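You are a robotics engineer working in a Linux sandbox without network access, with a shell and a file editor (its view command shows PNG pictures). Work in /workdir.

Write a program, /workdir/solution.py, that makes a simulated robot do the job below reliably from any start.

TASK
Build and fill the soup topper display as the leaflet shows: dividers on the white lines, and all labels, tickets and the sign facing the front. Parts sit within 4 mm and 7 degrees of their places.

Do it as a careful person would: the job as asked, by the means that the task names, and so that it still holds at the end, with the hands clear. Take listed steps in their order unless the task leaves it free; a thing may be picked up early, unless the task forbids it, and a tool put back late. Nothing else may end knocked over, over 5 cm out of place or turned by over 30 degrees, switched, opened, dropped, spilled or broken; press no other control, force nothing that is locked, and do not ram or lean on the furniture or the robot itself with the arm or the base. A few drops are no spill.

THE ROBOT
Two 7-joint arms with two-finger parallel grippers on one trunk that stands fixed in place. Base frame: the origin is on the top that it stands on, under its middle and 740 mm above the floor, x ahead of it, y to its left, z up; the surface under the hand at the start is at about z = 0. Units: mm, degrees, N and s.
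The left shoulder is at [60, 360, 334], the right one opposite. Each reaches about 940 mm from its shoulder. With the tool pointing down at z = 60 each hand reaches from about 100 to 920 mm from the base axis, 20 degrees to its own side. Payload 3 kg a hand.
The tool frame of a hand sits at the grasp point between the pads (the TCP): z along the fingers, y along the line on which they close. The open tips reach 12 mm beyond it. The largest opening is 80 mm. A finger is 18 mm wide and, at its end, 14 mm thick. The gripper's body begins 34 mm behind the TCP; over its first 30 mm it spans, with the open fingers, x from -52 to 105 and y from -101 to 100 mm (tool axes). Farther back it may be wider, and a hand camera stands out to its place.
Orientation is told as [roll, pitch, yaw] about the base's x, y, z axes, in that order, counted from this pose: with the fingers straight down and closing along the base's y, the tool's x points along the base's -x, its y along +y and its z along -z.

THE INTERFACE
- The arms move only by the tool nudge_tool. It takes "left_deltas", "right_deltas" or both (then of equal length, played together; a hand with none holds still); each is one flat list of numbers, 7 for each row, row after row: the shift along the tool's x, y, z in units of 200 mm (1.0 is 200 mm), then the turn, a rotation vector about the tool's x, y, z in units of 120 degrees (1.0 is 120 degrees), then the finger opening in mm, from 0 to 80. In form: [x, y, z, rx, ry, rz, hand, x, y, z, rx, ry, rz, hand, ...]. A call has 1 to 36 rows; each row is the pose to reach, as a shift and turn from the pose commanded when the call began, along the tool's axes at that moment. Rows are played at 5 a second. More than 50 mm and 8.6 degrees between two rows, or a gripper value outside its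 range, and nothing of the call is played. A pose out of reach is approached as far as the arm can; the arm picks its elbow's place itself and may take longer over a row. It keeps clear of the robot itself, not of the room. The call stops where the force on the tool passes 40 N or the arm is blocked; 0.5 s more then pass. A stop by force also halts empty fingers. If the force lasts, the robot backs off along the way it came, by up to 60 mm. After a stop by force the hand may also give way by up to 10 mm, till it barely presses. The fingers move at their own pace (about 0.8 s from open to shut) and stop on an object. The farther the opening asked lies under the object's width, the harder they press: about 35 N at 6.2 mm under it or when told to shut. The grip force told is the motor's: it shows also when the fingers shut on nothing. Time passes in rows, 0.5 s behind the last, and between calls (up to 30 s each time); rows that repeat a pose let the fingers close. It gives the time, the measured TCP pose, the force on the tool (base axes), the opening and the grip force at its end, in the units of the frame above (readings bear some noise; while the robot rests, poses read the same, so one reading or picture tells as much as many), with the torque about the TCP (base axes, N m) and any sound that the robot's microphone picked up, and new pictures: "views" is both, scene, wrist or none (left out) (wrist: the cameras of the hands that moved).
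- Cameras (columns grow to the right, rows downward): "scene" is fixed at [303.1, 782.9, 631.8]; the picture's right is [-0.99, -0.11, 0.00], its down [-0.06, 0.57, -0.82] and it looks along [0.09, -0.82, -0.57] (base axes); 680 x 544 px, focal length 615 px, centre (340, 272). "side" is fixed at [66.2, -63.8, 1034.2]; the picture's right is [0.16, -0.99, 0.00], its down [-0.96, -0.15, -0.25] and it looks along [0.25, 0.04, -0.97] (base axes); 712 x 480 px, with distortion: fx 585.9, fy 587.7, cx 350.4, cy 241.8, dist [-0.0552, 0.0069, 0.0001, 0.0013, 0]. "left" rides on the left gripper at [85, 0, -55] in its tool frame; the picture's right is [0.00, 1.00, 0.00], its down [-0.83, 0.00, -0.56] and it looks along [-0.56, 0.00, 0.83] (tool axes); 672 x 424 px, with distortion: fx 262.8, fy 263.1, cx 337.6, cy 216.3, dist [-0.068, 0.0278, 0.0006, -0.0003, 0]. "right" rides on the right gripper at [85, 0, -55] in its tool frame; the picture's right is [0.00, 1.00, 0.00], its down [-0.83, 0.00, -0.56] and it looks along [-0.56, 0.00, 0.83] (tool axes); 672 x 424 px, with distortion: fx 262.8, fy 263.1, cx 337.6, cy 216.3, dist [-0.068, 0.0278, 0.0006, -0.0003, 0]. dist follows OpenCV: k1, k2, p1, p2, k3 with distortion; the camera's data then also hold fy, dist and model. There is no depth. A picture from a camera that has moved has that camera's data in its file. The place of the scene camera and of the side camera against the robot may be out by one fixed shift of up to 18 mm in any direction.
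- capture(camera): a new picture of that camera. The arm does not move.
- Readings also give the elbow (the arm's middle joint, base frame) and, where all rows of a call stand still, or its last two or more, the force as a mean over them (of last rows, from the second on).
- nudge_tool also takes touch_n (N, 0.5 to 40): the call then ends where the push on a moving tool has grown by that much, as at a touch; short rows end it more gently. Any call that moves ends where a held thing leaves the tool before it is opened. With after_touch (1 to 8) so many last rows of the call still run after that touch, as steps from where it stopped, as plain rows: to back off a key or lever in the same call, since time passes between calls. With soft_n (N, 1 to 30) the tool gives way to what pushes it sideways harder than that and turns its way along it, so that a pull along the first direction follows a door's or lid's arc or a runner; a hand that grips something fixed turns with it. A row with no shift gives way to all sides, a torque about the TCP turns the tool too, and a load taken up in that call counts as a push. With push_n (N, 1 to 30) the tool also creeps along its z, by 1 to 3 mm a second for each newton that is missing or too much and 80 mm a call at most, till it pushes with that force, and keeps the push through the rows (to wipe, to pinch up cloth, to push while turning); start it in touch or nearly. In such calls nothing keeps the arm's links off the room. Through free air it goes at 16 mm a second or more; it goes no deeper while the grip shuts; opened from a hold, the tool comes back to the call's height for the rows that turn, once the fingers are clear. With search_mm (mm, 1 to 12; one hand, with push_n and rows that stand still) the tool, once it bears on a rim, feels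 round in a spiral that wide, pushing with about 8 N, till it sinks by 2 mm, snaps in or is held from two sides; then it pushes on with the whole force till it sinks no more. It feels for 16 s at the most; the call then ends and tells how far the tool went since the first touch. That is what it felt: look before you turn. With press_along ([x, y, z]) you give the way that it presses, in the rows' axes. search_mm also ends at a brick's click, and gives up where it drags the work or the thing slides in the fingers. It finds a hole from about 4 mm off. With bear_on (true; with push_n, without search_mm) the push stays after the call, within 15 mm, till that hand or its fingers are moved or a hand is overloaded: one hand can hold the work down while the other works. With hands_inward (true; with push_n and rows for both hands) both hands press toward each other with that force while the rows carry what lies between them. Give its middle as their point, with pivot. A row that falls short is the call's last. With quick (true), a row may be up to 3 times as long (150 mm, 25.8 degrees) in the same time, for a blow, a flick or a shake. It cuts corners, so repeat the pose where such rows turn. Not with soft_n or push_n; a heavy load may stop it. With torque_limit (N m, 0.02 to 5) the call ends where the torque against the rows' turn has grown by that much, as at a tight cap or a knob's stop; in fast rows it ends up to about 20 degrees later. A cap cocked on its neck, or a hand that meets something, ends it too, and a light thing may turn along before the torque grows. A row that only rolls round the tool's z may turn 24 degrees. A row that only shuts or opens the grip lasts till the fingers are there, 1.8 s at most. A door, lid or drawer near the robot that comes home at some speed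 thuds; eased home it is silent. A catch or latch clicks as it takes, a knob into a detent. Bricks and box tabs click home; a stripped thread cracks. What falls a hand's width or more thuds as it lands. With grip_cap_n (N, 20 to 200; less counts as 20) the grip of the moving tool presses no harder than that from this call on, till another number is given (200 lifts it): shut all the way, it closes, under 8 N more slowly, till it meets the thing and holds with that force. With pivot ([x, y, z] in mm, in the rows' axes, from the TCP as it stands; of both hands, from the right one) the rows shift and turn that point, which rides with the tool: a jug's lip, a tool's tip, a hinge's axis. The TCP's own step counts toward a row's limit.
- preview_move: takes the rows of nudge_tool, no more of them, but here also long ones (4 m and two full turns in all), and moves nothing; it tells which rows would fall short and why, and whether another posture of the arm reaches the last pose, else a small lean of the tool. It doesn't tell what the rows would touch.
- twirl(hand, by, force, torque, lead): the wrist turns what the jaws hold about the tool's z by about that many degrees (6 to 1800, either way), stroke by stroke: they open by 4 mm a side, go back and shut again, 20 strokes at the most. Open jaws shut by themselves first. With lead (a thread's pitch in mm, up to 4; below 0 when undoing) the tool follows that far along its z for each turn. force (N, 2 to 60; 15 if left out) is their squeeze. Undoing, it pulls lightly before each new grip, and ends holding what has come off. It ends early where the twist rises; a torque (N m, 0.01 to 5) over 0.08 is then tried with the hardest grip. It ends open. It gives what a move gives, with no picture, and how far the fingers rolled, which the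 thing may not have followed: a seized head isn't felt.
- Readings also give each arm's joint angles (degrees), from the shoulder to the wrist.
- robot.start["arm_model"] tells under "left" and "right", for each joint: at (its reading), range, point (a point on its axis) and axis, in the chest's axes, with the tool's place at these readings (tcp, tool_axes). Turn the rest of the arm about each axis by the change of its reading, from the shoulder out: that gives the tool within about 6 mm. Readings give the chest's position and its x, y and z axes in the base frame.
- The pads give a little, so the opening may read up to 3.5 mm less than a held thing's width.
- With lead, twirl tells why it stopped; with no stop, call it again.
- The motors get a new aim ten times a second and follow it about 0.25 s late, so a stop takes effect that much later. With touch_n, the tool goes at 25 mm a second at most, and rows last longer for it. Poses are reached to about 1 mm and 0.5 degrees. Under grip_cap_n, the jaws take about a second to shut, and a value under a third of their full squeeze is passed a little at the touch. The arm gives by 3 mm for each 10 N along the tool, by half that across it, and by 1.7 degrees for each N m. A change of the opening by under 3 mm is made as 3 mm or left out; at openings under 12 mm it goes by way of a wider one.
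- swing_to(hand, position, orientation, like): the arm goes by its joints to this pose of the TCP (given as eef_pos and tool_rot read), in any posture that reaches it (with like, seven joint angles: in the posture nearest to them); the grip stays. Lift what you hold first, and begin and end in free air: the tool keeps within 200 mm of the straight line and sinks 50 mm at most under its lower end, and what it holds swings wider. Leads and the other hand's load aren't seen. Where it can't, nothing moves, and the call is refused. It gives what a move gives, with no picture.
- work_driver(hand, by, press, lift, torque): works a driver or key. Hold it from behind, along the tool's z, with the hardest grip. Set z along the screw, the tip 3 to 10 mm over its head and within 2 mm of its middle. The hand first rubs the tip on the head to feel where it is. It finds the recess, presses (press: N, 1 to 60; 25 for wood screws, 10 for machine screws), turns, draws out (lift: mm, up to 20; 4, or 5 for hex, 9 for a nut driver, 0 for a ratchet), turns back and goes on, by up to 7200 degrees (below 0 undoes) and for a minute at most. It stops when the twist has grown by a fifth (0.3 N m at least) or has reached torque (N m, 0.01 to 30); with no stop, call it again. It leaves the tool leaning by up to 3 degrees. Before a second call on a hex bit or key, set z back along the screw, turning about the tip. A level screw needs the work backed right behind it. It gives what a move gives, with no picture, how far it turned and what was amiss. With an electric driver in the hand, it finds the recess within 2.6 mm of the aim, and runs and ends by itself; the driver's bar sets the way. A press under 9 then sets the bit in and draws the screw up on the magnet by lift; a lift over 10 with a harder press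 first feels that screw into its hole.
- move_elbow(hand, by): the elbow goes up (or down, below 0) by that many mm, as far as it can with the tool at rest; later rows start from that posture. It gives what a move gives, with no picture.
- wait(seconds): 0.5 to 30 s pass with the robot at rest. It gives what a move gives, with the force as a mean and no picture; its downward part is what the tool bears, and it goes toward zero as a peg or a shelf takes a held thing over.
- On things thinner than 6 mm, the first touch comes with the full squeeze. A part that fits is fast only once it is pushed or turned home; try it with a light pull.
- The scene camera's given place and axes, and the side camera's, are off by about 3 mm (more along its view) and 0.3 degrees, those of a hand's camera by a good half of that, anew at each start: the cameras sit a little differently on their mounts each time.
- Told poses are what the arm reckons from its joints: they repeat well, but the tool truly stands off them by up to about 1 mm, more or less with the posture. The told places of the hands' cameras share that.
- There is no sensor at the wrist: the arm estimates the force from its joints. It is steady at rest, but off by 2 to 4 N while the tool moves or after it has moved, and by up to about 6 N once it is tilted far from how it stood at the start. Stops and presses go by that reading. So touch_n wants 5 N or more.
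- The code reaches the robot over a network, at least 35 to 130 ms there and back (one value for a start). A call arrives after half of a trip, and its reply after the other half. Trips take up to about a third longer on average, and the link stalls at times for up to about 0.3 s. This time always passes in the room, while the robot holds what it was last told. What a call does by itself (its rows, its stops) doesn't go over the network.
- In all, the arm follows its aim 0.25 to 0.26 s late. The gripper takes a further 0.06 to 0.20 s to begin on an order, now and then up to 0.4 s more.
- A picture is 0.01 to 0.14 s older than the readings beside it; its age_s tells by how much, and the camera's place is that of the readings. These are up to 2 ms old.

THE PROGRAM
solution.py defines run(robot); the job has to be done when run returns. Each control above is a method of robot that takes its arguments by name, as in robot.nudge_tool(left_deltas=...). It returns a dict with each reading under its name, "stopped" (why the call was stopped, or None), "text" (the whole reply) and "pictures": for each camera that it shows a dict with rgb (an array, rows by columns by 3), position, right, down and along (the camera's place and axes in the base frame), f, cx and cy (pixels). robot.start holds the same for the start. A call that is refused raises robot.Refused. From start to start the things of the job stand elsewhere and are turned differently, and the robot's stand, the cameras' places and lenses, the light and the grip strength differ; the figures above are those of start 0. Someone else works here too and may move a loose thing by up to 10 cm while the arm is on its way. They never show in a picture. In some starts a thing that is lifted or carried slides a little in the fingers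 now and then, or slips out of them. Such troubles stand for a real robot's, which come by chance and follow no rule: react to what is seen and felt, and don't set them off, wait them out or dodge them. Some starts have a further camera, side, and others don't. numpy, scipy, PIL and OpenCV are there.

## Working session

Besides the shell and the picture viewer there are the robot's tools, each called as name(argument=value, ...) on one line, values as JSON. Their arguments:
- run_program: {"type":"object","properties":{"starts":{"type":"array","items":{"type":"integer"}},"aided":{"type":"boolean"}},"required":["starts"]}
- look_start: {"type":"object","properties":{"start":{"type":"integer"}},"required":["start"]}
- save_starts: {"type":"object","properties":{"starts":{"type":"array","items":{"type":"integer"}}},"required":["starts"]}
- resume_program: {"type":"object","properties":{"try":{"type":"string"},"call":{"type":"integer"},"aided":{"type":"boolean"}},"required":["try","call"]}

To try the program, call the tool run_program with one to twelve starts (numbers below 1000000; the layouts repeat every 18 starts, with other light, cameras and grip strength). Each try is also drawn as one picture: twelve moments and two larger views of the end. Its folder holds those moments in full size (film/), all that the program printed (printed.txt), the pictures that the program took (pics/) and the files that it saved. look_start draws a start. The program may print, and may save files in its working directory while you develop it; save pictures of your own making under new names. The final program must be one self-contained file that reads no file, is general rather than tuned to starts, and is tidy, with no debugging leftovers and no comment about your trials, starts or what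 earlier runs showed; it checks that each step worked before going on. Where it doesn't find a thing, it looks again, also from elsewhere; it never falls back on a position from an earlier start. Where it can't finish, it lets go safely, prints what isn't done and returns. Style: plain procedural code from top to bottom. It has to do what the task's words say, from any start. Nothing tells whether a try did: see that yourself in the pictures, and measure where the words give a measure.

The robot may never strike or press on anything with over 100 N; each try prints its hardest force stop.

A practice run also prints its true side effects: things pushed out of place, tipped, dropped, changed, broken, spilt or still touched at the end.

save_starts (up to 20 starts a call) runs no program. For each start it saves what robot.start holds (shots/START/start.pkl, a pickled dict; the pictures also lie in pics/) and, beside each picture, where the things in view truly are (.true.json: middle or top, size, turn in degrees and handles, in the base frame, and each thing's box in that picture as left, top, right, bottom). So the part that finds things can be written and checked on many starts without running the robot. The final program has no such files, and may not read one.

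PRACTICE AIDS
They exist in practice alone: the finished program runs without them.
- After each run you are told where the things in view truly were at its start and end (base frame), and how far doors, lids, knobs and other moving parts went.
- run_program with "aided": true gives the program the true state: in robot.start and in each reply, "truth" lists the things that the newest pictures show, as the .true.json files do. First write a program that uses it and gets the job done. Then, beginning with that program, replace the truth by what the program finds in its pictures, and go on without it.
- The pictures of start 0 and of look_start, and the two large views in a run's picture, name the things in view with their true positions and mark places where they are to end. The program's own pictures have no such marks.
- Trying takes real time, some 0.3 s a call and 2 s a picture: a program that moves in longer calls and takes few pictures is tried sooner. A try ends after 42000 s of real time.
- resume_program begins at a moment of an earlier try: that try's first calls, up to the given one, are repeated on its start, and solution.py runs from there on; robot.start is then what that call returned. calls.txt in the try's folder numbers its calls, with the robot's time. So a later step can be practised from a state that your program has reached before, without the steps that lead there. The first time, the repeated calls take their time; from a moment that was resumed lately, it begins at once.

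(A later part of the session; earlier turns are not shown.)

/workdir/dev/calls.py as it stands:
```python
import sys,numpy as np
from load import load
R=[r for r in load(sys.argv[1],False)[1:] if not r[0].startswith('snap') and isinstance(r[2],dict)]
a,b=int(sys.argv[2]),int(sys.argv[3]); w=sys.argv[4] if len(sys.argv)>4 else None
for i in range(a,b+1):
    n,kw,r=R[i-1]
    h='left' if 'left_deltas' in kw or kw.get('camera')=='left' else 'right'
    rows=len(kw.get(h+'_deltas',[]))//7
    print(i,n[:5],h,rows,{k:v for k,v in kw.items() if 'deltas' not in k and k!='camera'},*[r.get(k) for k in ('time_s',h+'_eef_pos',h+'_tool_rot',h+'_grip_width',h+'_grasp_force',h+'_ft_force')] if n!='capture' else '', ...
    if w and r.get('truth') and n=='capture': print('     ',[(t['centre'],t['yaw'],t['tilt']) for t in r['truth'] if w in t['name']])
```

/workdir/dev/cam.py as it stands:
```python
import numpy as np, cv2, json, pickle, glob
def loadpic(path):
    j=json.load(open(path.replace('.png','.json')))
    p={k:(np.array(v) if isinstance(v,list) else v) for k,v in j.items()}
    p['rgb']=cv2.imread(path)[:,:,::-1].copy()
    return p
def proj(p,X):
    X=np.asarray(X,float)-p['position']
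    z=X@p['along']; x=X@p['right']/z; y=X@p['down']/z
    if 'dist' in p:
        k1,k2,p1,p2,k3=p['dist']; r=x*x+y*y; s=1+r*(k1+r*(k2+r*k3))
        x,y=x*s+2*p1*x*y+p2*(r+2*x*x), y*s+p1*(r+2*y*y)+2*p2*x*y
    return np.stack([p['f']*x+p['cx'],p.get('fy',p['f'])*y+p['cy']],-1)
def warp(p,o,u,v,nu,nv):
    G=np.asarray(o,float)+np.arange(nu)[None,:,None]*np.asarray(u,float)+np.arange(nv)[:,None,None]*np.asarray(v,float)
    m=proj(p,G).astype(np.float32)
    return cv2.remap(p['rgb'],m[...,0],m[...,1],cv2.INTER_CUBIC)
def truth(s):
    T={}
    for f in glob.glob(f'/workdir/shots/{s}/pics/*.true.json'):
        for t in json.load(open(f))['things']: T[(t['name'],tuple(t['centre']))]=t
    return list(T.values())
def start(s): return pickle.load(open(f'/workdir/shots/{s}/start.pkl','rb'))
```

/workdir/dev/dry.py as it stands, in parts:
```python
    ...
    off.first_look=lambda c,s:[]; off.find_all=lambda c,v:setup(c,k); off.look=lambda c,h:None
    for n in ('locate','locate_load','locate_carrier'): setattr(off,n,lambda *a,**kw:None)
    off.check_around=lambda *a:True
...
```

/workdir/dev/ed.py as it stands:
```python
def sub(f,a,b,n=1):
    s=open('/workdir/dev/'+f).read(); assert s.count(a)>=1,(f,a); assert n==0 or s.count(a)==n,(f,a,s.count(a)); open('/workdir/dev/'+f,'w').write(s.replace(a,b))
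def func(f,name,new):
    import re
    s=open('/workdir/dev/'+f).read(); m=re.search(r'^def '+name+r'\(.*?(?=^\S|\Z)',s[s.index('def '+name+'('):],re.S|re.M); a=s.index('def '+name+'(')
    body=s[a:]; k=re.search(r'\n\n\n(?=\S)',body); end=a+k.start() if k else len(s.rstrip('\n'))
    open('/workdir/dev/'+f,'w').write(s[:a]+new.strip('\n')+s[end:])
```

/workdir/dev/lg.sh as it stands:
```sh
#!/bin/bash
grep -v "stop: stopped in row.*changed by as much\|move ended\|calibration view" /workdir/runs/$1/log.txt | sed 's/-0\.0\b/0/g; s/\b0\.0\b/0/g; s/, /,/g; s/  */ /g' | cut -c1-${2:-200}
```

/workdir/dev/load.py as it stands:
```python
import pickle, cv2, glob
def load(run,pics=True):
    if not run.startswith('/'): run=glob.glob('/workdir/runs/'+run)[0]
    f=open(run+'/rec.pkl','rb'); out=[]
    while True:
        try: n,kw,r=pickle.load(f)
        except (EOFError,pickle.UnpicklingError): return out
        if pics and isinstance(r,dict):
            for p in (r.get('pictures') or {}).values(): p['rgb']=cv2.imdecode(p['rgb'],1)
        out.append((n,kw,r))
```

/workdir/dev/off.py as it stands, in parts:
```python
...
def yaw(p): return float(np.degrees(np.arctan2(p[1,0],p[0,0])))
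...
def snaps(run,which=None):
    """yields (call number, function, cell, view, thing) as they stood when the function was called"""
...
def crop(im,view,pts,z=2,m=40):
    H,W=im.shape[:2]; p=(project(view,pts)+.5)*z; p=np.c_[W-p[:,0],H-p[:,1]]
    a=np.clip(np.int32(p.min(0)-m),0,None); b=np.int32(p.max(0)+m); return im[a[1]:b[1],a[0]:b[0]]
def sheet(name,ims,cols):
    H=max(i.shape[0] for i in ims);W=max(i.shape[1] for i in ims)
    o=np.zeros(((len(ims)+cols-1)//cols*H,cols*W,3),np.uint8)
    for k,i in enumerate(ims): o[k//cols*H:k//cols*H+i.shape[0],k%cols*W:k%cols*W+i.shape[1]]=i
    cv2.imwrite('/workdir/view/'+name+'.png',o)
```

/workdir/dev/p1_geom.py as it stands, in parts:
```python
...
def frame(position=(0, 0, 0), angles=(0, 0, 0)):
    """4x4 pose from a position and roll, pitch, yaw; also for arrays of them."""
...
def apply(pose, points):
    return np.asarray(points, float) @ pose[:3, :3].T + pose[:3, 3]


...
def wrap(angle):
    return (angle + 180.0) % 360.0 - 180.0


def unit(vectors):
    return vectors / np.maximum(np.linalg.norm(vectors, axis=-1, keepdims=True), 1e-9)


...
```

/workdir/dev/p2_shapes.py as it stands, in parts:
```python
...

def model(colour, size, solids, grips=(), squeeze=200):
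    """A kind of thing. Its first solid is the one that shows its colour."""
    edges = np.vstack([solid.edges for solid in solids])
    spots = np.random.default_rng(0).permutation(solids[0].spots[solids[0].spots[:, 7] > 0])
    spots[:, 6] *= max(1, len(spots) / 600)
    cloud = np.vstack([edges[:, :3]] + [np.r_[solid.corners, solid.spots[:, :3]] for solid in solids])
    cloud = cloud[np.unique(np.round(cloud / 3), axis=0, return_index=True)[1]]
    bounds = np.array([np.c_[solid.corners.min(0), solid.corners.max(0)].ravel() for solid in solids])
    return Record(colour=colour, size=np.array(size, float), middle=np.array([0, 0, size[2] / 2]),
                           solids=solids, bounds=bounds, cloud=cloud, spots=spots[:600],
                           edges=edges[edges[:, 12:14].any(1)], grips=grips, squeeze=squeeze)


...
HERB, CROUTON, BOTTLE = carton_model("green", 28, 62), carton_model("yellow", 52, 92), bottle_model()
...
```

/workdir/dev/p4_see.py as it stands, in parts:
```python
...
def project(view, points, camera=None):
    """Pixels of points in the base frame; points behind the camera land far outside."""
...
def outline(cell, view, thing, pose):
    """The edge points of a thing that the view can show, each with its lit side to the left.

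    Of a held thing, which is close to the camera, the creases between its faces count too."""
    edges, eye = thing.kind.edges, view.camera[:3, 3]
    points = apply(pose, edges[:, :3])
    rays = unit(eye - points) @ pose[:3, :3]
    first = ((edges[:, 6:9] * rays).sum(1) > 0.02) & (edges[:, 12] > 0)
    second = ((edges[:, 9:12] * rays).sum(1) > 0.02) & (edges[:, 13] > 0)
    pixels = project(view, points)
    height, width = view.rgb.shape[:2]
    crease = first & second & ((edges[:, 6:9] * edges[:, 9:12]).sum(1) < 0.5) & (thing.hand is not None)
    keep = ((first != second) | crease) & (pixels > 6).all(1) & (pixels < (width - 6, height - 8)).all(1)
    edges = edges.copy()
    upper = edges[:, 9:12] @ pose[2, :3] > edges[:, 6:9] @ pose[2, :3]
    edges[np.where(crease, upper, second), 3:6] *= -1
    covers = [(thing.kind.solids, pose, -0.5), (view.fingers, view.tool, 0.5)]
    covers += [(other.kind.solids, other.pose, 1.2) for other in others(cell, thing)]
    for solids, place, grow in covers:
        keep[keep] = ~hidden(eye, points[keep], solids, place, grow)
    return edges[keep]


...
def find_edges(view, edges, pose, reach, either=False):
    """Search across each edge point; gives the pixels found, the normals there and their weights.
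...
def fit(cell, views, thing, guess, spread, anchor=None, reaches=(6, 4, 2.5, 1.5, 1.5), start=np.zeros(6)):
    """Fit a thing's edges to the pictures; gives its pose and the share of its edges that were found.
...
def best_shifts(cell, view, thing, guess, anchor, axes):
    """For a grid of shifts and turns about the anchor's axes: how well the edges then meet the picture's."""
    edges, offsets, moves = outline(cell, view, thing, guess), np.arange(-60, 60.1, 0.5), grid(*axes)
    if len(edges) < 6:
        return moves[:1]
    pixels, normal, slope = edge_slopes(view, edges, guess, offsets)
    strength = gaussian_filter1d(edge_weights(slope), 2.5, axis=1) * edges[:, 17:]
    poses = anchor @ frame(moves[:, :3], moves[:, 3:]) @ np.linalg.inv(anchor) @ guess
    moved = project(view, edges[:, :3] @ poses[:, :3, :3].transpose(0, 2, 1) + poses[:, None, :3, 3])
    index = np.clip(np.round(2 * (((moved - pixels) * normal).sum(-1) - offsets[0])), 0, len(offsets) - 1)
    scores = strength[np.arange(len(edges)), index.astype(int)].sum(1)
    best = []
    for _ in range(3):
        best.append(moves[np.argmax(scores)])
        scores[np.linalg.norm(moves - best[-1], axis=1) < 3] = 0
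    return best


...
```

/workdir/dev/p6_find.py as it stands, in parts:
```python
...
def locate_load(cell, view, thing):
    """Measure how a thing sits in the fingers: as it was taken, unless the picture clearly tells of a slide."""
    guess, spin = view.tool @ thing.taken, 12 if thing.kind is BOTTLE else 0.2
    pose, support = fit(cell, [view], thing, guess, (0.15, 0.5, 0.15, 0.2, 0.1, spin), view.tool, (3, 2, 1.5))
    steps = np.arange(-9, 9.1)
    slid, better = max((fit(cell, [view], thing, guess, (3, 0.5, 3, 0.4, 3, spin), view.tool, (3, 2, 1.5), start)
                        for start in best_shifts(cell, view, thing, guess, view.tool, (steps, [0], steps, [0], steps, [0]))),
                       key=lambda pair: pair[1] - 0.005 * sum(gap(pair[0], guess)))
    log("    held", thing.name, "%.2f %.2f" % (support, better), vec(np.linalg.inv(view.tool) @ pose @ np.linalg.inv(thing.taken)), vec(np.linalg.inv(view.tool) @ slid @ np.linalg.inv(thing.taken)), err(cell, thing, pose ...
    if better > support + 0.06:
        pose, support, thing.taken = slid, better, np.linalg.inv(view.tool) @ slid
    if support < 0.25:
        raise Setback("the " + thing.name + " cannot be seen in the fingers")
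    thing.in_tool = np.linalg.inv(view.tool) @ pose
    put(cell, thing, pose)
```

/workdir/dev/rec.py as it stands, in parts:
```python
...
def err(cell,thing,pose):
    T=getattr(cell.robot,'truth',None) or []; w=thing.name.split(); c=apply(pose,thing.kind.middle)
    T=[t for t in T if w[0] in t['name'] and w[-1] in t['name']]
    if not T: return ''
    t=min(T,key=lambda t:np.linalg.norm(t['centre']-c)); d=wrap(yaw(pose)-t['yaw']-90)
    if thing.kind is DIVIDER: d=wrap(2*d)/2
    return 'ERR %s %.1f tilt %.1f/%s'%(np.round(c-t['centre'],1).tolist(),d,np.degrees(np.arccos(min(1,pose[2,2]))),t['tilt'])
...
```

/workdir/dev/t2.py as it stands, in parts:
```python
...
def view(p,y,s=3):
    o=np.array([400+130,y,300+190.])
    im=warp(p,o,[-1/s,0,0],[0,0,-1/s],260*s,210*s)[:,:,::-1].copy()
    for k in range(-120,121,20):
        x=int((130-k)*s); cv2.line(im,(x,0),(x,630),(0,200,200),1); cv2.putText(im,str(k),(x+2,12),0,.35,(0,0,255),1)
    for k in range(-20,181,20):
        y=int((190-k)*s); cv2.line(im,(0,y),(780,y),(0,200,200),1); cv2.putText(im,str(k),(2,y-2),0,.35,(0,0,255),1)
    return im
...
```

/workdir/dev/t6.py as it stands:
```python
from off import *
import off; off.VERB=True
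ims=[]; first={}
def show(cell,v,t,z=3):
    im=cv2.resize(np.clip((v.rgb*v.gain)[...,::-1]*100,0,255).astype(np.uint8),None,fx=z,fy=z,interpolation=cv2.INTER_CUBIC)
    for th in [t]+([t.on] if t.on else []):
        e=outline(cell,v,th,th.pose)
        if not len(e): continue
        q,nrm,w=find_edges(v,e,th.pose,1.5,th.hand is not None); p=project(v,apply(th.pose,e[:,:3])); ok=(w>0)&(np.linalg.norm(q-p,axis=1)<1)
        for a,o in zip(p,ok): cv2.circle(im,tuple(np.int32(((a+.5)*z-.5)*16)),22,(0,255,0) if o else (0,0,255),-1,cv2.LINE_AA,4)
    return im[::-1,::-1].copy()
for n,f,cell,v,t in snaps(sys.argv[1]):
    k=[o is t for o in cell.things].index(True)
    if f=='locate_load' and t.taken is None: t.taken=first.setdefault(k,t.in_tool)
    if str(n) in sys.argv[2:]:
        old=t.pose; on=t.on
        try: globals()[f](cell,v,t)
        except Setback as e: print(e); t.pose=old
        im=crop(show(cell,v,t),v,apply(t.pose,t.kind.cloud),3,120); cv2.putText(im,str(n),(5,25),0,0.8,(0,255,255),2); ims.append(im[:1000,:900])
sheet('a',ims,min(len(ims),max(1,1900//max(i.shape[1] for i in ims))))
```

```bash
cd /workdir && dev/lg.sh 011_start16 190 | sed -n '/^\[317\] crouton/,$p' | grep -v "^\[[0-9]*\] \(base\|block\) \|off aim" | head -60;  grep "^\[11[5-7]\]" runs/011_start16/log.txt | cut -c1-250; cd dev; python3 calls.py 011_start16 271 281 herb; rm -f ../view/a.png; python3 t6.py 011_start16 127 163 166 176 145 258 >/dev/null
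```

```text
[317] crouton carton [440.3,-48.1,12.1] -0.1 support 0.9 ERR [0.2,0,0.1] -0.1 tilt 0.1/0
[317] misfit crouton carton 0.7 0.2
[317] STEP crouton carton [-21.5,-6.0] 491.8
[317] try crouton carton right [507.3,-397.4,91.9,0,0,-91.7] [396.6,-47.8,96.1,0,0.1,0] cost 0.1 room 9.0
[317] try crouton carton right [507.3,-397.4,91.9,0,0,88.3] [396.6,-47.8,96.1,0,-0.1,180.0] cost 10.1 room 9.0
[317] try crouton carton right [507.3,-397.4,91.9,0,10.0,-91.7] [396.6,-47.8,96.1,0,10.1,0] cost 14.1 room 7.7
[317] try crouton carton right [507.3,-397.4,91.9,0,10.0,88.3] [396.6,-47.8,96.1,0,9.9,180.0] cost 23.9 room 7.6
[317] try crouton carton right [507.3,-397.4,91.9,0,-10.0,-91.7] [396.6,-47.8,96.1,0,-9.9,0] cost 27.9 room 7.6
[317] try crouton carton right [507.3,-397.4,91.9,0,20.0,-91.7] [396.6,-47.8,96.1,0,20.1,0] cost 28.4 room 6.8
[320] crouton carton [509.7,-400.7,6.0] -94.1 support 0.8 ERR [-0.5,1.1,6.0] -0.1 tilt 0.4/0
[324] gripped 50.2 20.2 [1.5,-1.1,2.5]
[327] held crouton carton 0.36 0.84 [-0.1,1.4,0,0.1,-0.1,0.1] [-5.9,-0.4,5.0,-0.1,1.1,0] ERR [1.3,1.8,6.2] -0.1 tilt 0.2/0 ERR [-0.5,-1.0,-0.6] -0.2 tilt 1.1/0
[329] SETBACK the right hand was stopped on its way
[357] SETBACK not found: crouton carton
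[384] SETBACK not found: crouton carton
[411] SETBACK not found: crouton carton
[438] SETBACK not found: crouton carton
[440] cpu 36.0
[117]    move ended right 3.8 0.3 [322.8, 223.5, 174.4, -0.0, 9.0, 90.4] [52.8, 30.8, 16.1, 98.1, -13.2, 60.9, -15.7]
[117] SETBACK the right hand was stopped on its way
271 nudge left 3 {'grip_cap_n': 20} 418.1 [528.2, -196.8, 58.0] [-0.1, 10.0, 33.5] 27.0 17.4 [0.7, 0.2, 1.4] 
272 nudge left 3 {} 419.3 [527.9, -196.5, 70.1] [-0.1, 10.0, 33.5] 27.0 17.1 [1.2, 0.1, 0.4] 
273 nudge left 4 {} 420.6 [536.0, -191.6, 120.7] [0.3, 10.2, 33.6] 19.2 0.0 [-0.5, -0.4, 1.1] stopped in row 4 (left hand): the held thing left the tool; the comman
274 nudge left 3 {} 422.2 [536.0, -191.4, 120.5] [0.3, 10.2, 33.6] 37.5 0.1 [-0.5, -0.7, 0.9] 
275 nudge left 6 {} 424.0 [535.7, -191.2, 180.6] [0.3, 10.3, 33.6] 37.5 0.1 [0.0, -0.3, 0.4] 
276 nudge left 15 {} 427.7 [430.4, 279.2, 399.9] [0.2, 30.0, 0.2] 37.5 0.2 [0.8, -0.2, 1.5] 
277 captu left 0 {} 
      [([534.0, -195.0, 31.0], -56.0, 0), ([440.0, -95.0, 43.0], -89.0, 0)]
278 nudge left 18 {} 432.1 [420.5, 190.5, 380.7] [0.0, 9.8, -90.2] 37.5 0.1 [-0.5, -0.9, 1.1] 
279 captu left 0 {} 
      [([534.0, -195.0, 31.0], -56.0, 0), ([440.0, -95.0, 43.0], -89.0, 0)]
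280 nudge left 18 {} 436.6 [449.4, 339.7, 419.7] [0.2, 0.0, 0.2] 37.5 0.0 [0.3, 0.1, 1.9] 
281 nudge left 12 {} 440.1 [320.3, 680.9, 429.0] [-0.1, 0.1, 39.9] 37.5 0.1 [-0.6, -0.3, 1.3] 
```

View /workdir/view/a.png

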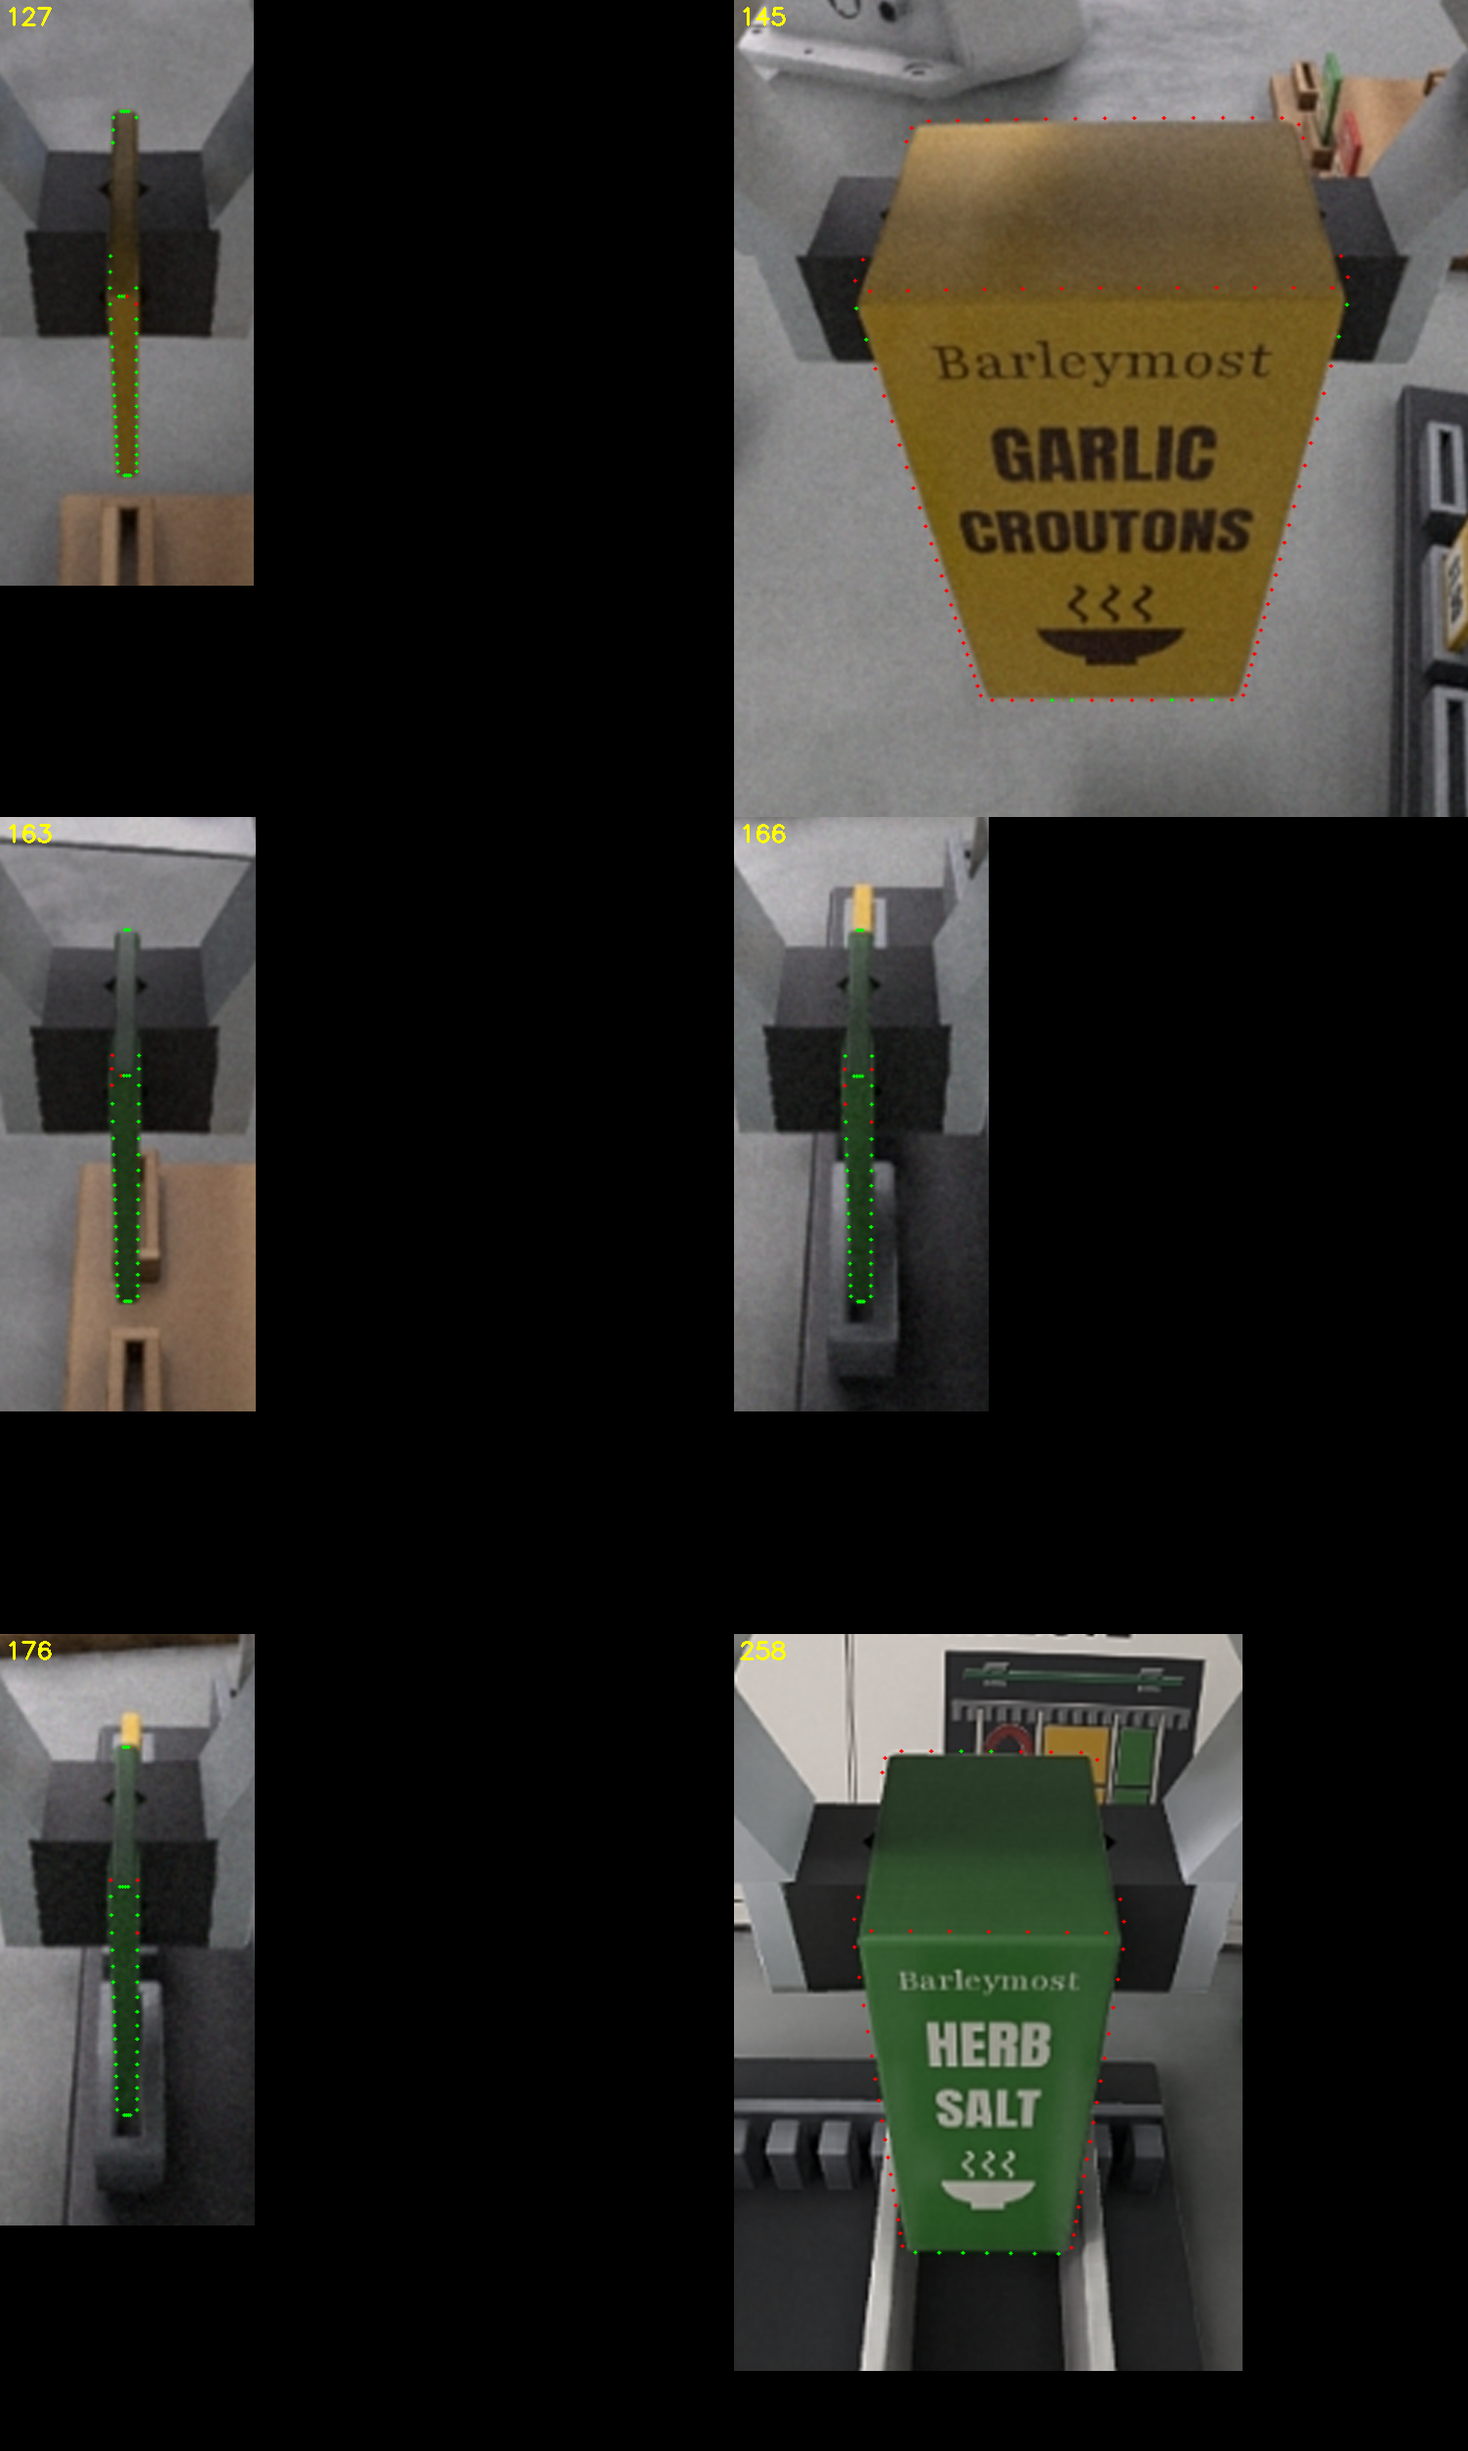

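```bash
cd /workdir/dev && cat > t8.py <<'E'
from off import *
import collections
acc=collections.defaultdict(list); ims=[]
for run in sys.argv[1:]:
  for n,f,cell,v,t in snaps(run,'locate_load'):
    T=[x for x in cell.robot.truth if t.name.split()[0] in x['name'] and t.name.split()[-1] in x['name']]
    if not T: continue
    est=v.tool@t.taken; c=apply(est,t.kind.middle); x=min(T,key=lambda x:np.linalg.norm(x['centre']-c))
    if x['tilt']>0: continue
    y=x['yaw']+90; y+=180*(abs(wrap(y-yaw(est)))>90)
    P=frame(np.subtract(x['centre'],t.kind.middle),(0,0,y)); e=outline(cell,v,t,P)
    q,nrm,w=find_edges(v,e,P,7,True); p=project(v,apply(P,e[:,:3])); d=((q-p)*nrm).sum(1)*np.linalg.norm(apply(P,e[:,:3])-v.camera[:3,3],axis=1)/263
    L=apply(np.linalg.inv(v.tool)@P,e[:,:3]); ax=np.abs(e[:,3:6]@(np.linalg.inv(v.tool)@P)[:3,:3].T).argmax(1); cL=apply(np.linalg.inv(v.tool)@P,t.kind.middle)
    for k in range(len(e)):
        if w[k]>.4: acc[(run,v.hand,t.name.split()[-1],'xyz'[ax[k]],*[ '+-'[int(L[k,j]<cL[j])] if j!=ax[k] else '.' for j in range(3)])].append(d[k])
    if n in (127,166,231,234):
        z=8; im=cv2.resize(np.clip((v.rgb*v.gain)[...,::-1]*150,0,255).astype(np.uint8),None,fx=z,fy=z,interpolation=cv2.INTER_CUBIC)
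        for a in p: cv2.circle(im,tuple(np.int32(((a+.5)*z-.5))),2,(255,255,0),-1)
        ims.append(crop(im[::-1,::-1],v,apply(P,t.kind.cloud),z,120))
g=collections.defaultdict(list)
for k in sorted(acc): g[k[:3]].append('%s %.1f'%(''.join(k[4:]),np.median(acc[k])))
for k in g: print(*k,' | '.join(g[k]))
if ims: sheet('a',ims,4)
E
rm -f ../view/a.png; python3 t8.py 011_start16 011_start8 009_start0 009_start7
```

```text
009_start0 left divider .+- -0.3 | .-- 0.4 | +.+ 0.2 | +.- 0.3 | -.- 0.7 | ++. -0.2 | +-. 0.2
009_start0 right divider .+- 0.1 | .-- -0.1 | +.+ -0.7 | +.- -0.4 | -.- 1.2 | ++. 0.0 | +-. 0.0
009_start7 left divider .+- 0.5 | .-- -0.2 | +.+ 0.4 | +.- 0.2 | -.- 0.7 | ++. 0.4 | +-. -0.2
009_start7 right divider .+- -0.2 | .-- 0.3 | +.+ -0.4 | +.- -0.1 | -.- 0.8 | ++. -0.3 | +-. 0.4
011_start16 left carton .+- 0.1 | .-- -0.7 | +.+ -0.8 | +.- 2.4 | -.- 1.0 | ++. -0.3 | +-. -0.9
011_start16 left divider .+- 0.3 | .-- -0.1 | +.+ -0.6 | +.- -0.1 | -.- 1.2 | ++. 0.3 | +-. -0.3
011_start16 right carton .+- -1.0 | .-- -0.2 | +.+ -1.3 | +.- 2.0 | -.- 0.6 | ++. -1.4 | +-. -0.8
011_start16 right divider .+- -0.4 | .-- 0.4 | +.+ -0.8 | +.- -0.7 | -.- 0.9 | ++. -0.5 | +-. 0.0
011_start16 right ticket .+- 0.1 | .-- 1.1 | +.+ -1.4 | +.- -1.3 | -.- 1.1 | ++. -0.4 | +-. 0.5
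011_start8 right divider .+- -0.9 | .-- 1.1 | +.+ -1.8 | +.- -1.3 | -.- 1.9 | ++. -1.2 | +-. 0.7
```

View /workdir/view/a.png

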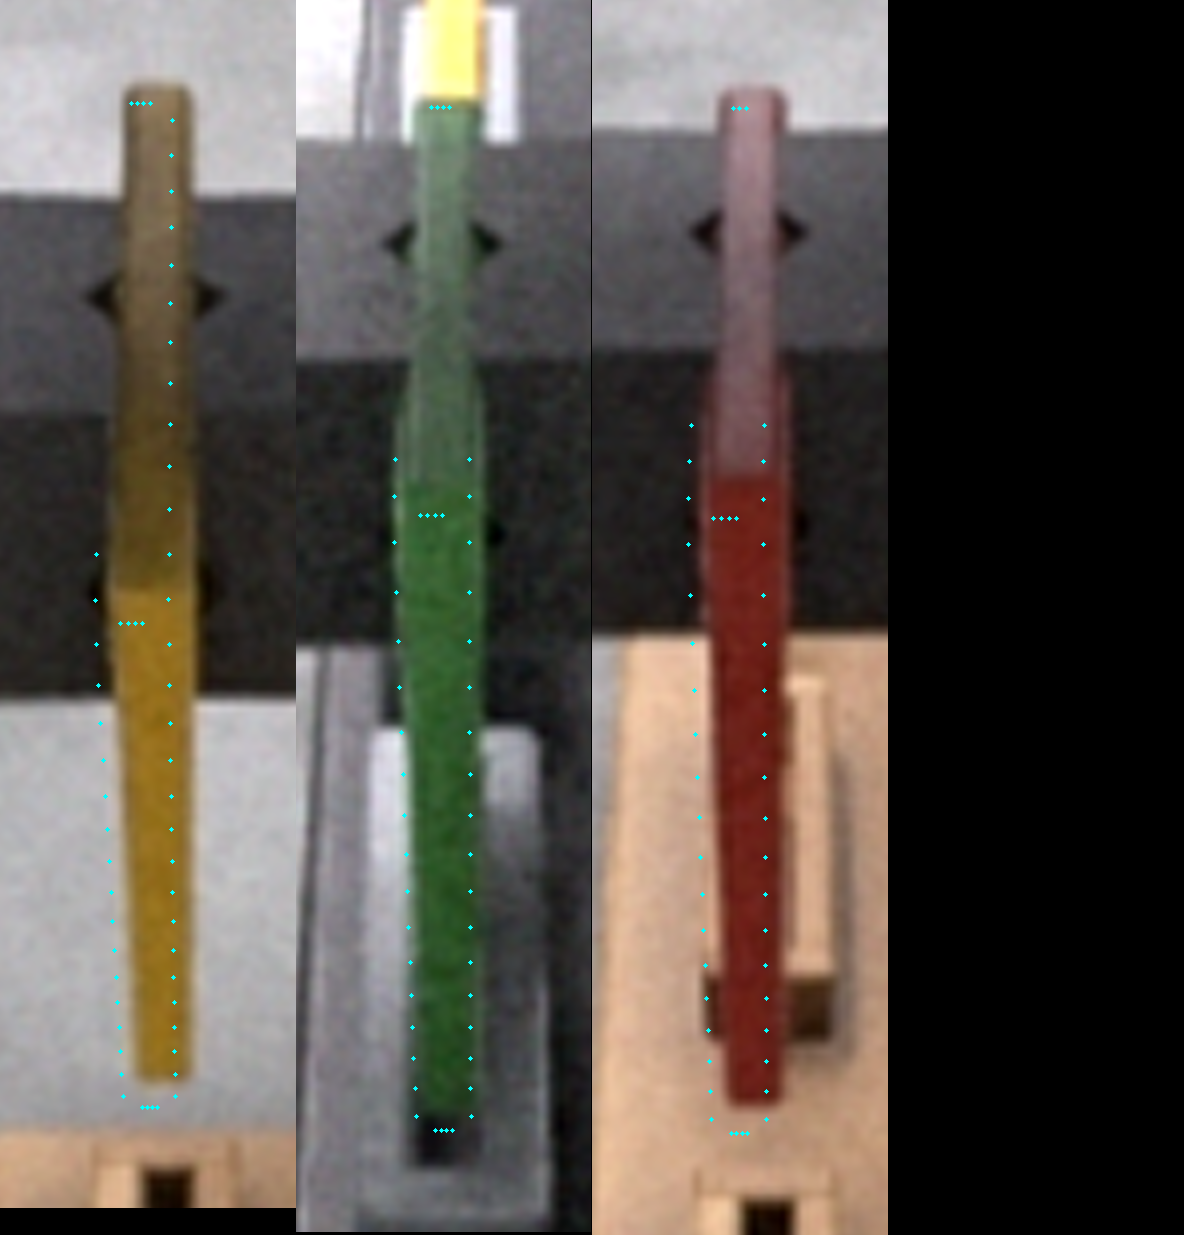

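```bash
cd /workdir/dev && grep "calibrated\|\] *base" ../runs/011_start16/log.txt | cut -c1-200 | head -18; grep "calibrated\|\] *base\|held" ../runs/011_start8/log.txt | cut -c1-200 | head -9; cat > t9.py <<'E'
from off import *
ims=[]
for n,f,cell,v,t in snaps(sys.argv[1],'locate_load'):
    if str(n) in sys.argv[2:]:
        z=5; im=cv2.resize(np.clip((v.rgb*v.gain)[...,::-1]*150,0,255).astype(np.uint8),None,fx=z,fy=z,interpolation=cv2.INTER_CUBIC)
        for th in (cell.base,t):
            for a in project(v,apply(th.pose,outline(cell,v,th,th.pose)[:,:3])): cv2.circle(im,tuple(np.int32(((a+.5)*z-.5))),2,(255,255,0),-1)
        w=cell.readings[v.hand+'_grip_width']/2
        for sd in (1,-1):
          for p in ((9,w,12),(9,w+14,12),(9,w,-9),(-9,w,-9),(9,w+11,-9),(-9,w+11,-9)):
            a=project(v,apply(v.tool,np.array(p)*(1,sd,1))); cv2.circle(im,tuple(np.int32(((a+.5)*z-.5))),3,(0,0,255),-1)
        ims.append(im[::-1,::-1][200:1500,1200:2100])
sheet('a',ims,4)
E
rm -f ../view/a.png; python3 t9.py 011_start16 166 234
```

```text
[25]   calibrated right [-0.94, -1.61, -3.71, 0.27, 0.07, 0.05] [417.9, -41.9, -0.0] [1.5, 0.1, 1.1, -0.2, -0.0, -0.3, -0.1, 0.1, -0.0, -0.2, -0.3, -0.2, 0.0, 0.1, -0.0]
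[38]     base [418.4, -41.8, 0.0] -0.0 support 0.85 swell -0.12
[42]     base [418.5, -42.0, 0.2] -0.0 support 0.84 swell -0.11
[48]     base [418.0, -41.8, 0.3] -0.0 support 0.92 swell -0.11
[60]     base [418.3, -42.1, 0.3] -0.0 support 0.86 swell -0.16
[66]     base [417.8, -41.7, 0.1] -0.0 support 0.94 swell -0.15
[78]     base [418.4, -42.1, 0.1] -0.0 support 0.85 swell -0.13
[84]     base [418.3, -41.8, 0.2] -0.0 support 0.91 swell -0.07
[96]   calibrated left [1.06, -0.66, -1.65, 0.3, -0.03, -0.11] [417.9, -42.1, -0.0] [0.1, 0.1, -0.1, -0.1, 0.0, -0.0, 0.1, 0.0, 0.0, -0.2, -0.0, 0.1, 0.1, -0.1, -0.0]
[108]     base [418.4, -42.1, 0.0] -0.0 support 0.87 swell -0.08
[114]     base [417.9, -42.2, 0.2] -0.0 support 0.93 swell -0.10
[130]     base [418.2, -41.3, -0.3] -0.0 support 0.88 swell -0.09
[136]     base [418.1, -41.5, -0.1] -0.0 support 0.87 swell -0.08
[166]     base [418.4, -41.8, -0.3] 0.0 support 0.78 swell 0.03
[170]     base [418.3, -41.7, -0.1] 0.0 support 0.78 swell 0.02
[174]     base [418.2, -42.0, -0.1] 0.1 support 0.76 swell 0.06
[176]     base [418.5, -41.8, -0.0] 0.0 support 0.76 swell 0.04
[178]     base [418.4, -41.9, -0.3] 0.1 support 0.78 swell 0.05
[25]   calibrated right [0.95, 1.65, -0.6, -0.0, 0.07, -0.28] [418.5, 7.0, -0.0] [-0.3, -0.0, -0.2, 0.2, -0.3, 0.2, 0.1, 0.1, -0.1, -0.3, 0.0, 0.1, 0.2, 0.2, 0.0]
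[35]     held divider 0.55 0.78 [-0.0, 0.1, -0.0, -0.0, 0.0, -0.2] [1.5, 0.1, -1.2, 0.0, -0.4, -0.2] ERR [3.1, -1.4, -0.7] -0.0 tilt 0.1/0 ERR [1.7, -1.1, 0.5] -0.0 tilt 0.4/0
[38]     base [418.7, 7.0, 0.1] -0.0 support 0.85 swell -0.06
[38]     held divider 0.88 0.89 [-0.0, -0.1, 0.0, 0.2, 0.1, 0.1] [0.1, -0.2, -0.0, 0.3, 0.2, 0.1] ERR [0.8, -1.0, 0.2] -0.1 tilt 0.3/1 ERR [0.7, -1.0, 0.3] -0.1 tilt 0.4/1
[44]     base [418.6, 6.9, 0.0] -0.1 support 0.90 swell 0.01
[53]     held divider 0.72 0.77 [0.4, -0.1, 0.2, -0.0, -0.1, -0.3] [0.9, -0.2, -0.8, -0.0, -0.3, -0.2] ERR [1.7, -1.3, 0.0] -0.3 tilt 0.4/0 ERR [1.2, -1.2, 1.0] -0.4 tilt 0.1/0
[56]     base [418.9, 6.8, 0.1] -0.0 support 0.82 swell -0.09
[56]     held divider 0.78 0.85 [0.4, -0.3, 0.2, 0.1, -0.0, -0.2] [1.0, -0.3, -0.9, 0.1, -0.3, -0.2] ERR [1.6, -1.5, -0.8] -0.1 tilt 0.2/0 ERR [1.0, -1.5, 0.3] -0.1 tilt 0.1/0
[58]     base [418.9, 7.0, 0.2] -0.0 support 0.82 swell -0.12
```

View /workdir/view/a.png

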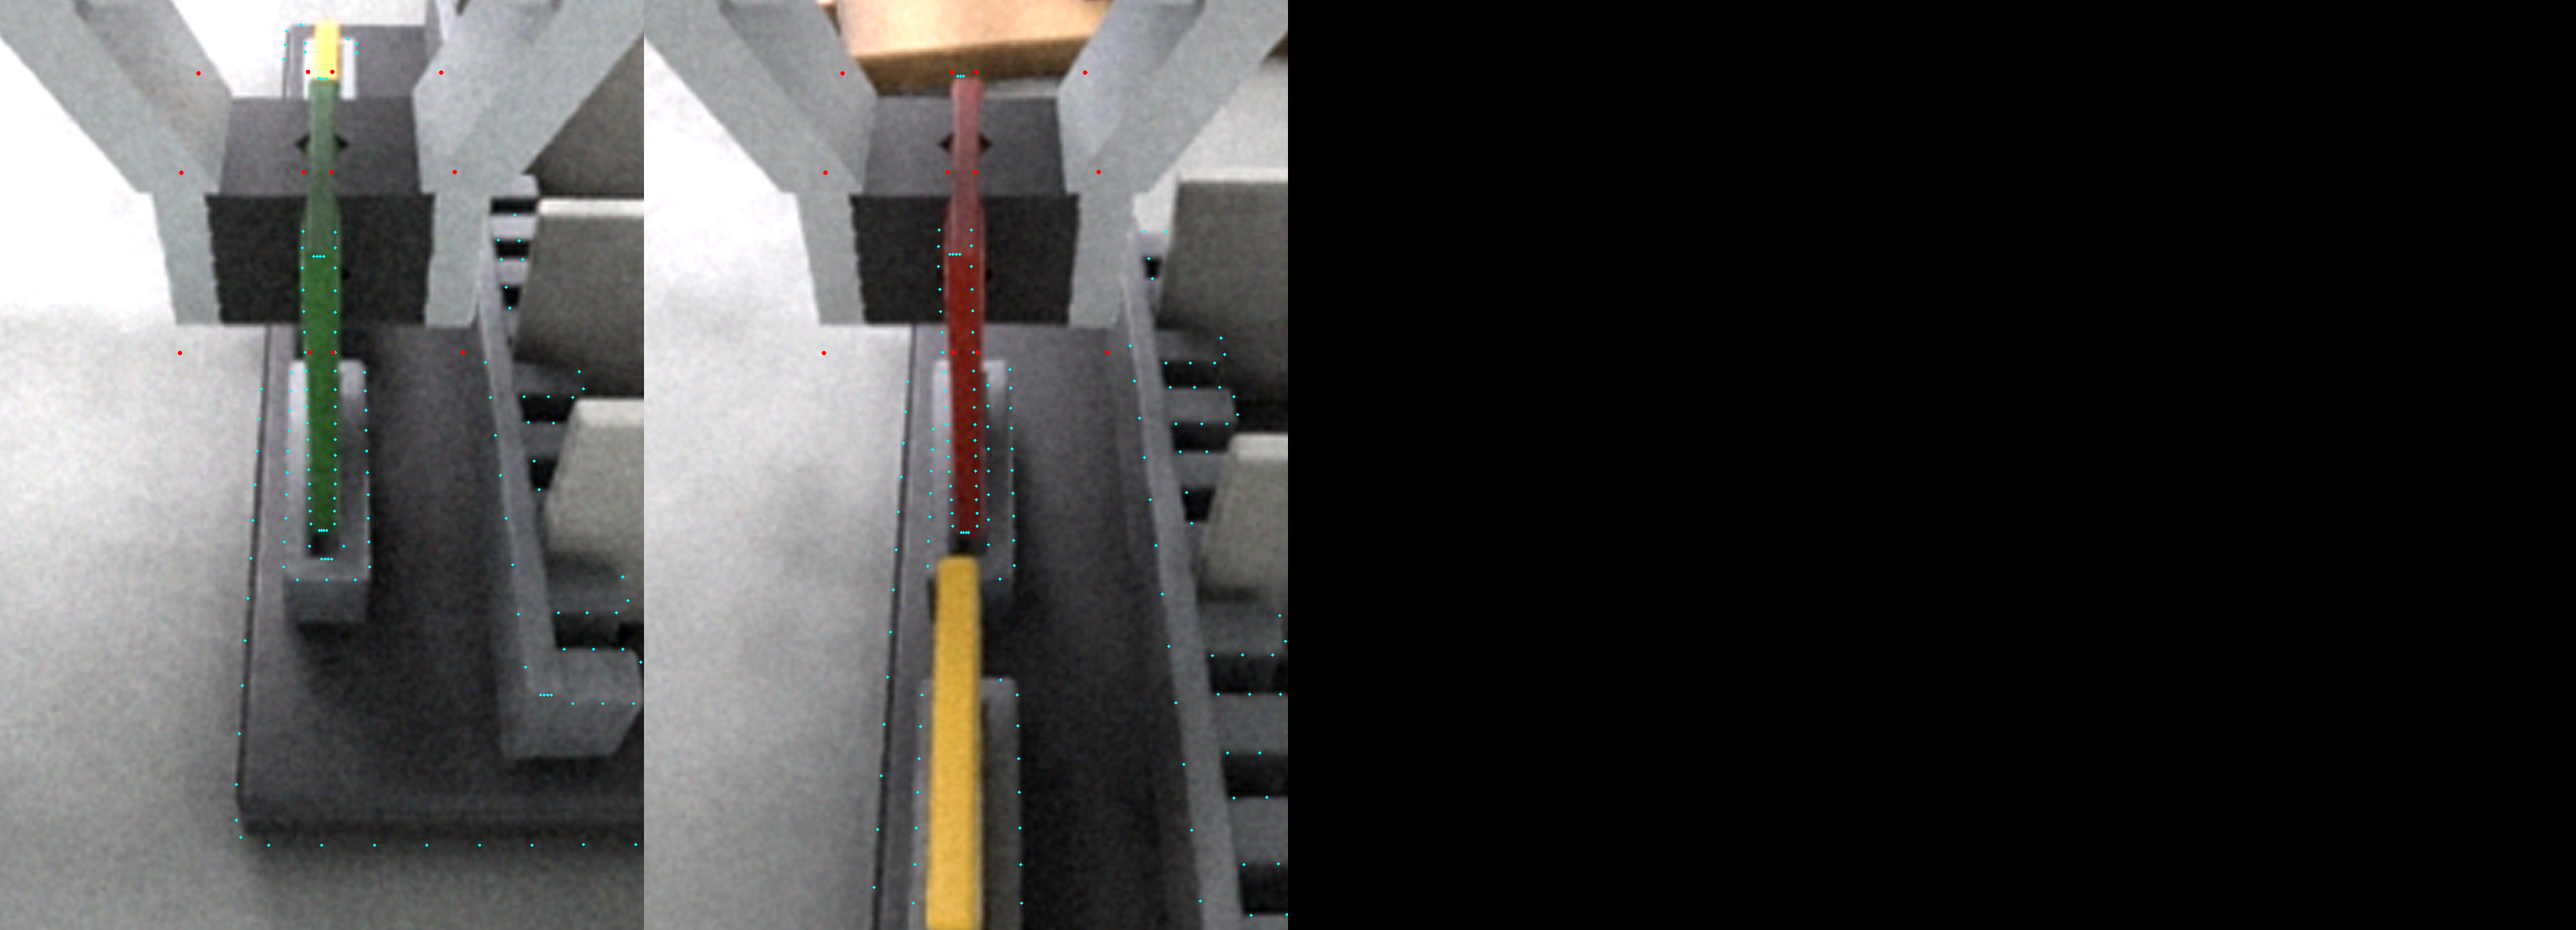

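```bash
cd /workdir/dev && python3 - <<'E'
from ed import *
sub('p2_shapes.py','def model(colour, size, solids, grips=(), squeeze=200):\n    """A kind of thing. Its first solid is the one that shows its colour."""','def model(colour, size, solids, grips=(), squeeze=200, bevel=0.0):\n    """A kind of thing. Its first solid is the one that shows its colour; bevel is the radius of its edges."""')
sub('p2_shapes.py','grips=grips, squeeze=squeeze)','grips=grips, squeeze=squeeze, bevel=bevel)')
sub('p4_see.py','''    upper = edges''','''    both = edges[:, 6:9] + edges[:, 9:12]
    outward = unit(np.where(crease[:, None], both, np.cross(edges[:, 3:6], rays)))
    edges[:, :3] += thing.kind.bevel * (outward * np.sign((outward * both).sum(1, keepdims=True)) - both)
    upper = edges''')
sub('p6_find.py','(0.15, 0.5, 0.15, 0.2, 0.1, spin), view.tool, (3, 2, 1.5))','(1, 0.7, 0.05, 0.2, 0.05, spin), view.tool, (4, 3, 2, 1.5))')
sub('p4_see.py','edges[:, 17:]','edges[:, 17:18]')
E
cat > t10.py <<'E'
from off import *
S=[(n,f,c,v,t) for n,f,c,v,t in snaps('011_start16') if t.kind in (HERB,CROUTON) and n not in (243,249,267,320,327,255,258)]
for r in (0,1,1.5,2,2.5,3):
    HERB.bevel=CROUTON.bevel=r; o=[]
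    for n,f,c,v,t in S:
        if f=='locate_load':
            p,s=fit(c,[v],t,v.tool@t.taken,(3,1,3,.3,3,.3),v.tool)
        else: p,s=fit(c,[v],t,t.pose,(3,3,3,.05,.05,3))
        e=err(c,t,p); o.append('%s%.2f/%.1f/%s'%(f[7:8],s,fit.swell,e[e.index('[')+1:e.index(']')].split(',')[2].strip()))
    print(r,*o)
E
python3 t10.py
```

```text
0 0.97/-0.2/0.2 l0.73/-1.4/0.7 l0.72/-0.7/-0.3 1.00/-0.0/-0.5 0.85/-0.2/-0.2 1.00/-0.1/-0.5 l0.83/-1.1/-0.2 l0.76/-1.0/0.3 0.84/-0.0/-0.0 1.00/-0.2/-0.4 l0.72/-1.3/1.0 l0.74/-0.9/0.4 0.90/-0.2/0.4
1 0.98/0.0/1.0 l0.75/-1.4/1.3 l0.78/-0.7/0.5 1.00/0.2/0.1 0.83/-0.2/1.3 1.00/-0.1/0.9 l0.82/-1.0/0.6 l0.81/-1.1/1.3 0.88/-0.0/1.0 1.00/0.0/0.4 l0.77/-1.0/1.2 l0.75/-0.8/1.0 0.90/-0.0/1.2
1.5 0.97/0.1/1.3 l0.75/-1.4/1.6 l0.78/-0.7/0.8 1.00/0.3/0.5 0.84/-0.3/2.1 1.00/-0.0/1.5 l0.82/-1.0/1.0 l0.76/-1.1/1.7 0.87/-0.0/1.6 1.00/0.1/0.8 l0.75/-0.9/1.4 l0.74/-0.7/1.3 0.89/0.0/1.6
2 0.97/0.2/1.6 l0.75/-1.3/1.9 l0.80/-0.7/1.2 1.00/0.3/1.0 0.83/-0.3/2.9 1.00/0.0/2.1 l0.83/-0.9/1.2 l0.74/-1.1/2.0 0.89/-0.0/2.2 1.00/0.3/1.0 l0.73/-0.8/1.5 l0.77/-0.6/1.4 0.90/0.1/2.0
2.5 0.97/0.3/2.0 l0.78/-1.0/2.0 l0.77/-0.6/1.5 1.00/0.5/1.3 0.84/-0.3/3.7 0.99/0.0/2.8 l0.85/-0.9/1.8 l0.73/-1.1/2.5 0.86/0.0/2.4 1.00/0.4/1.4 l0.72/-0.8/1.8 l0.82/-0.5/1.6 0.91/0.2/2.4
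3 0.97/0.4/2.5 l0.78/-0.9/2.2 l0.78/-0.7/1.8 1.00/0.5/1.8 0.85/-0.4/4.4 0.99/0.1/3.4 l0.85/-0.9/2.3 l0.74/-1.0/2.8 0.82/0.1/3.0 1.00/0.5/1.6 l0.73/-0.6/2.0 l0.83/-0.3/1.7 0.90/0.3/2.8
```

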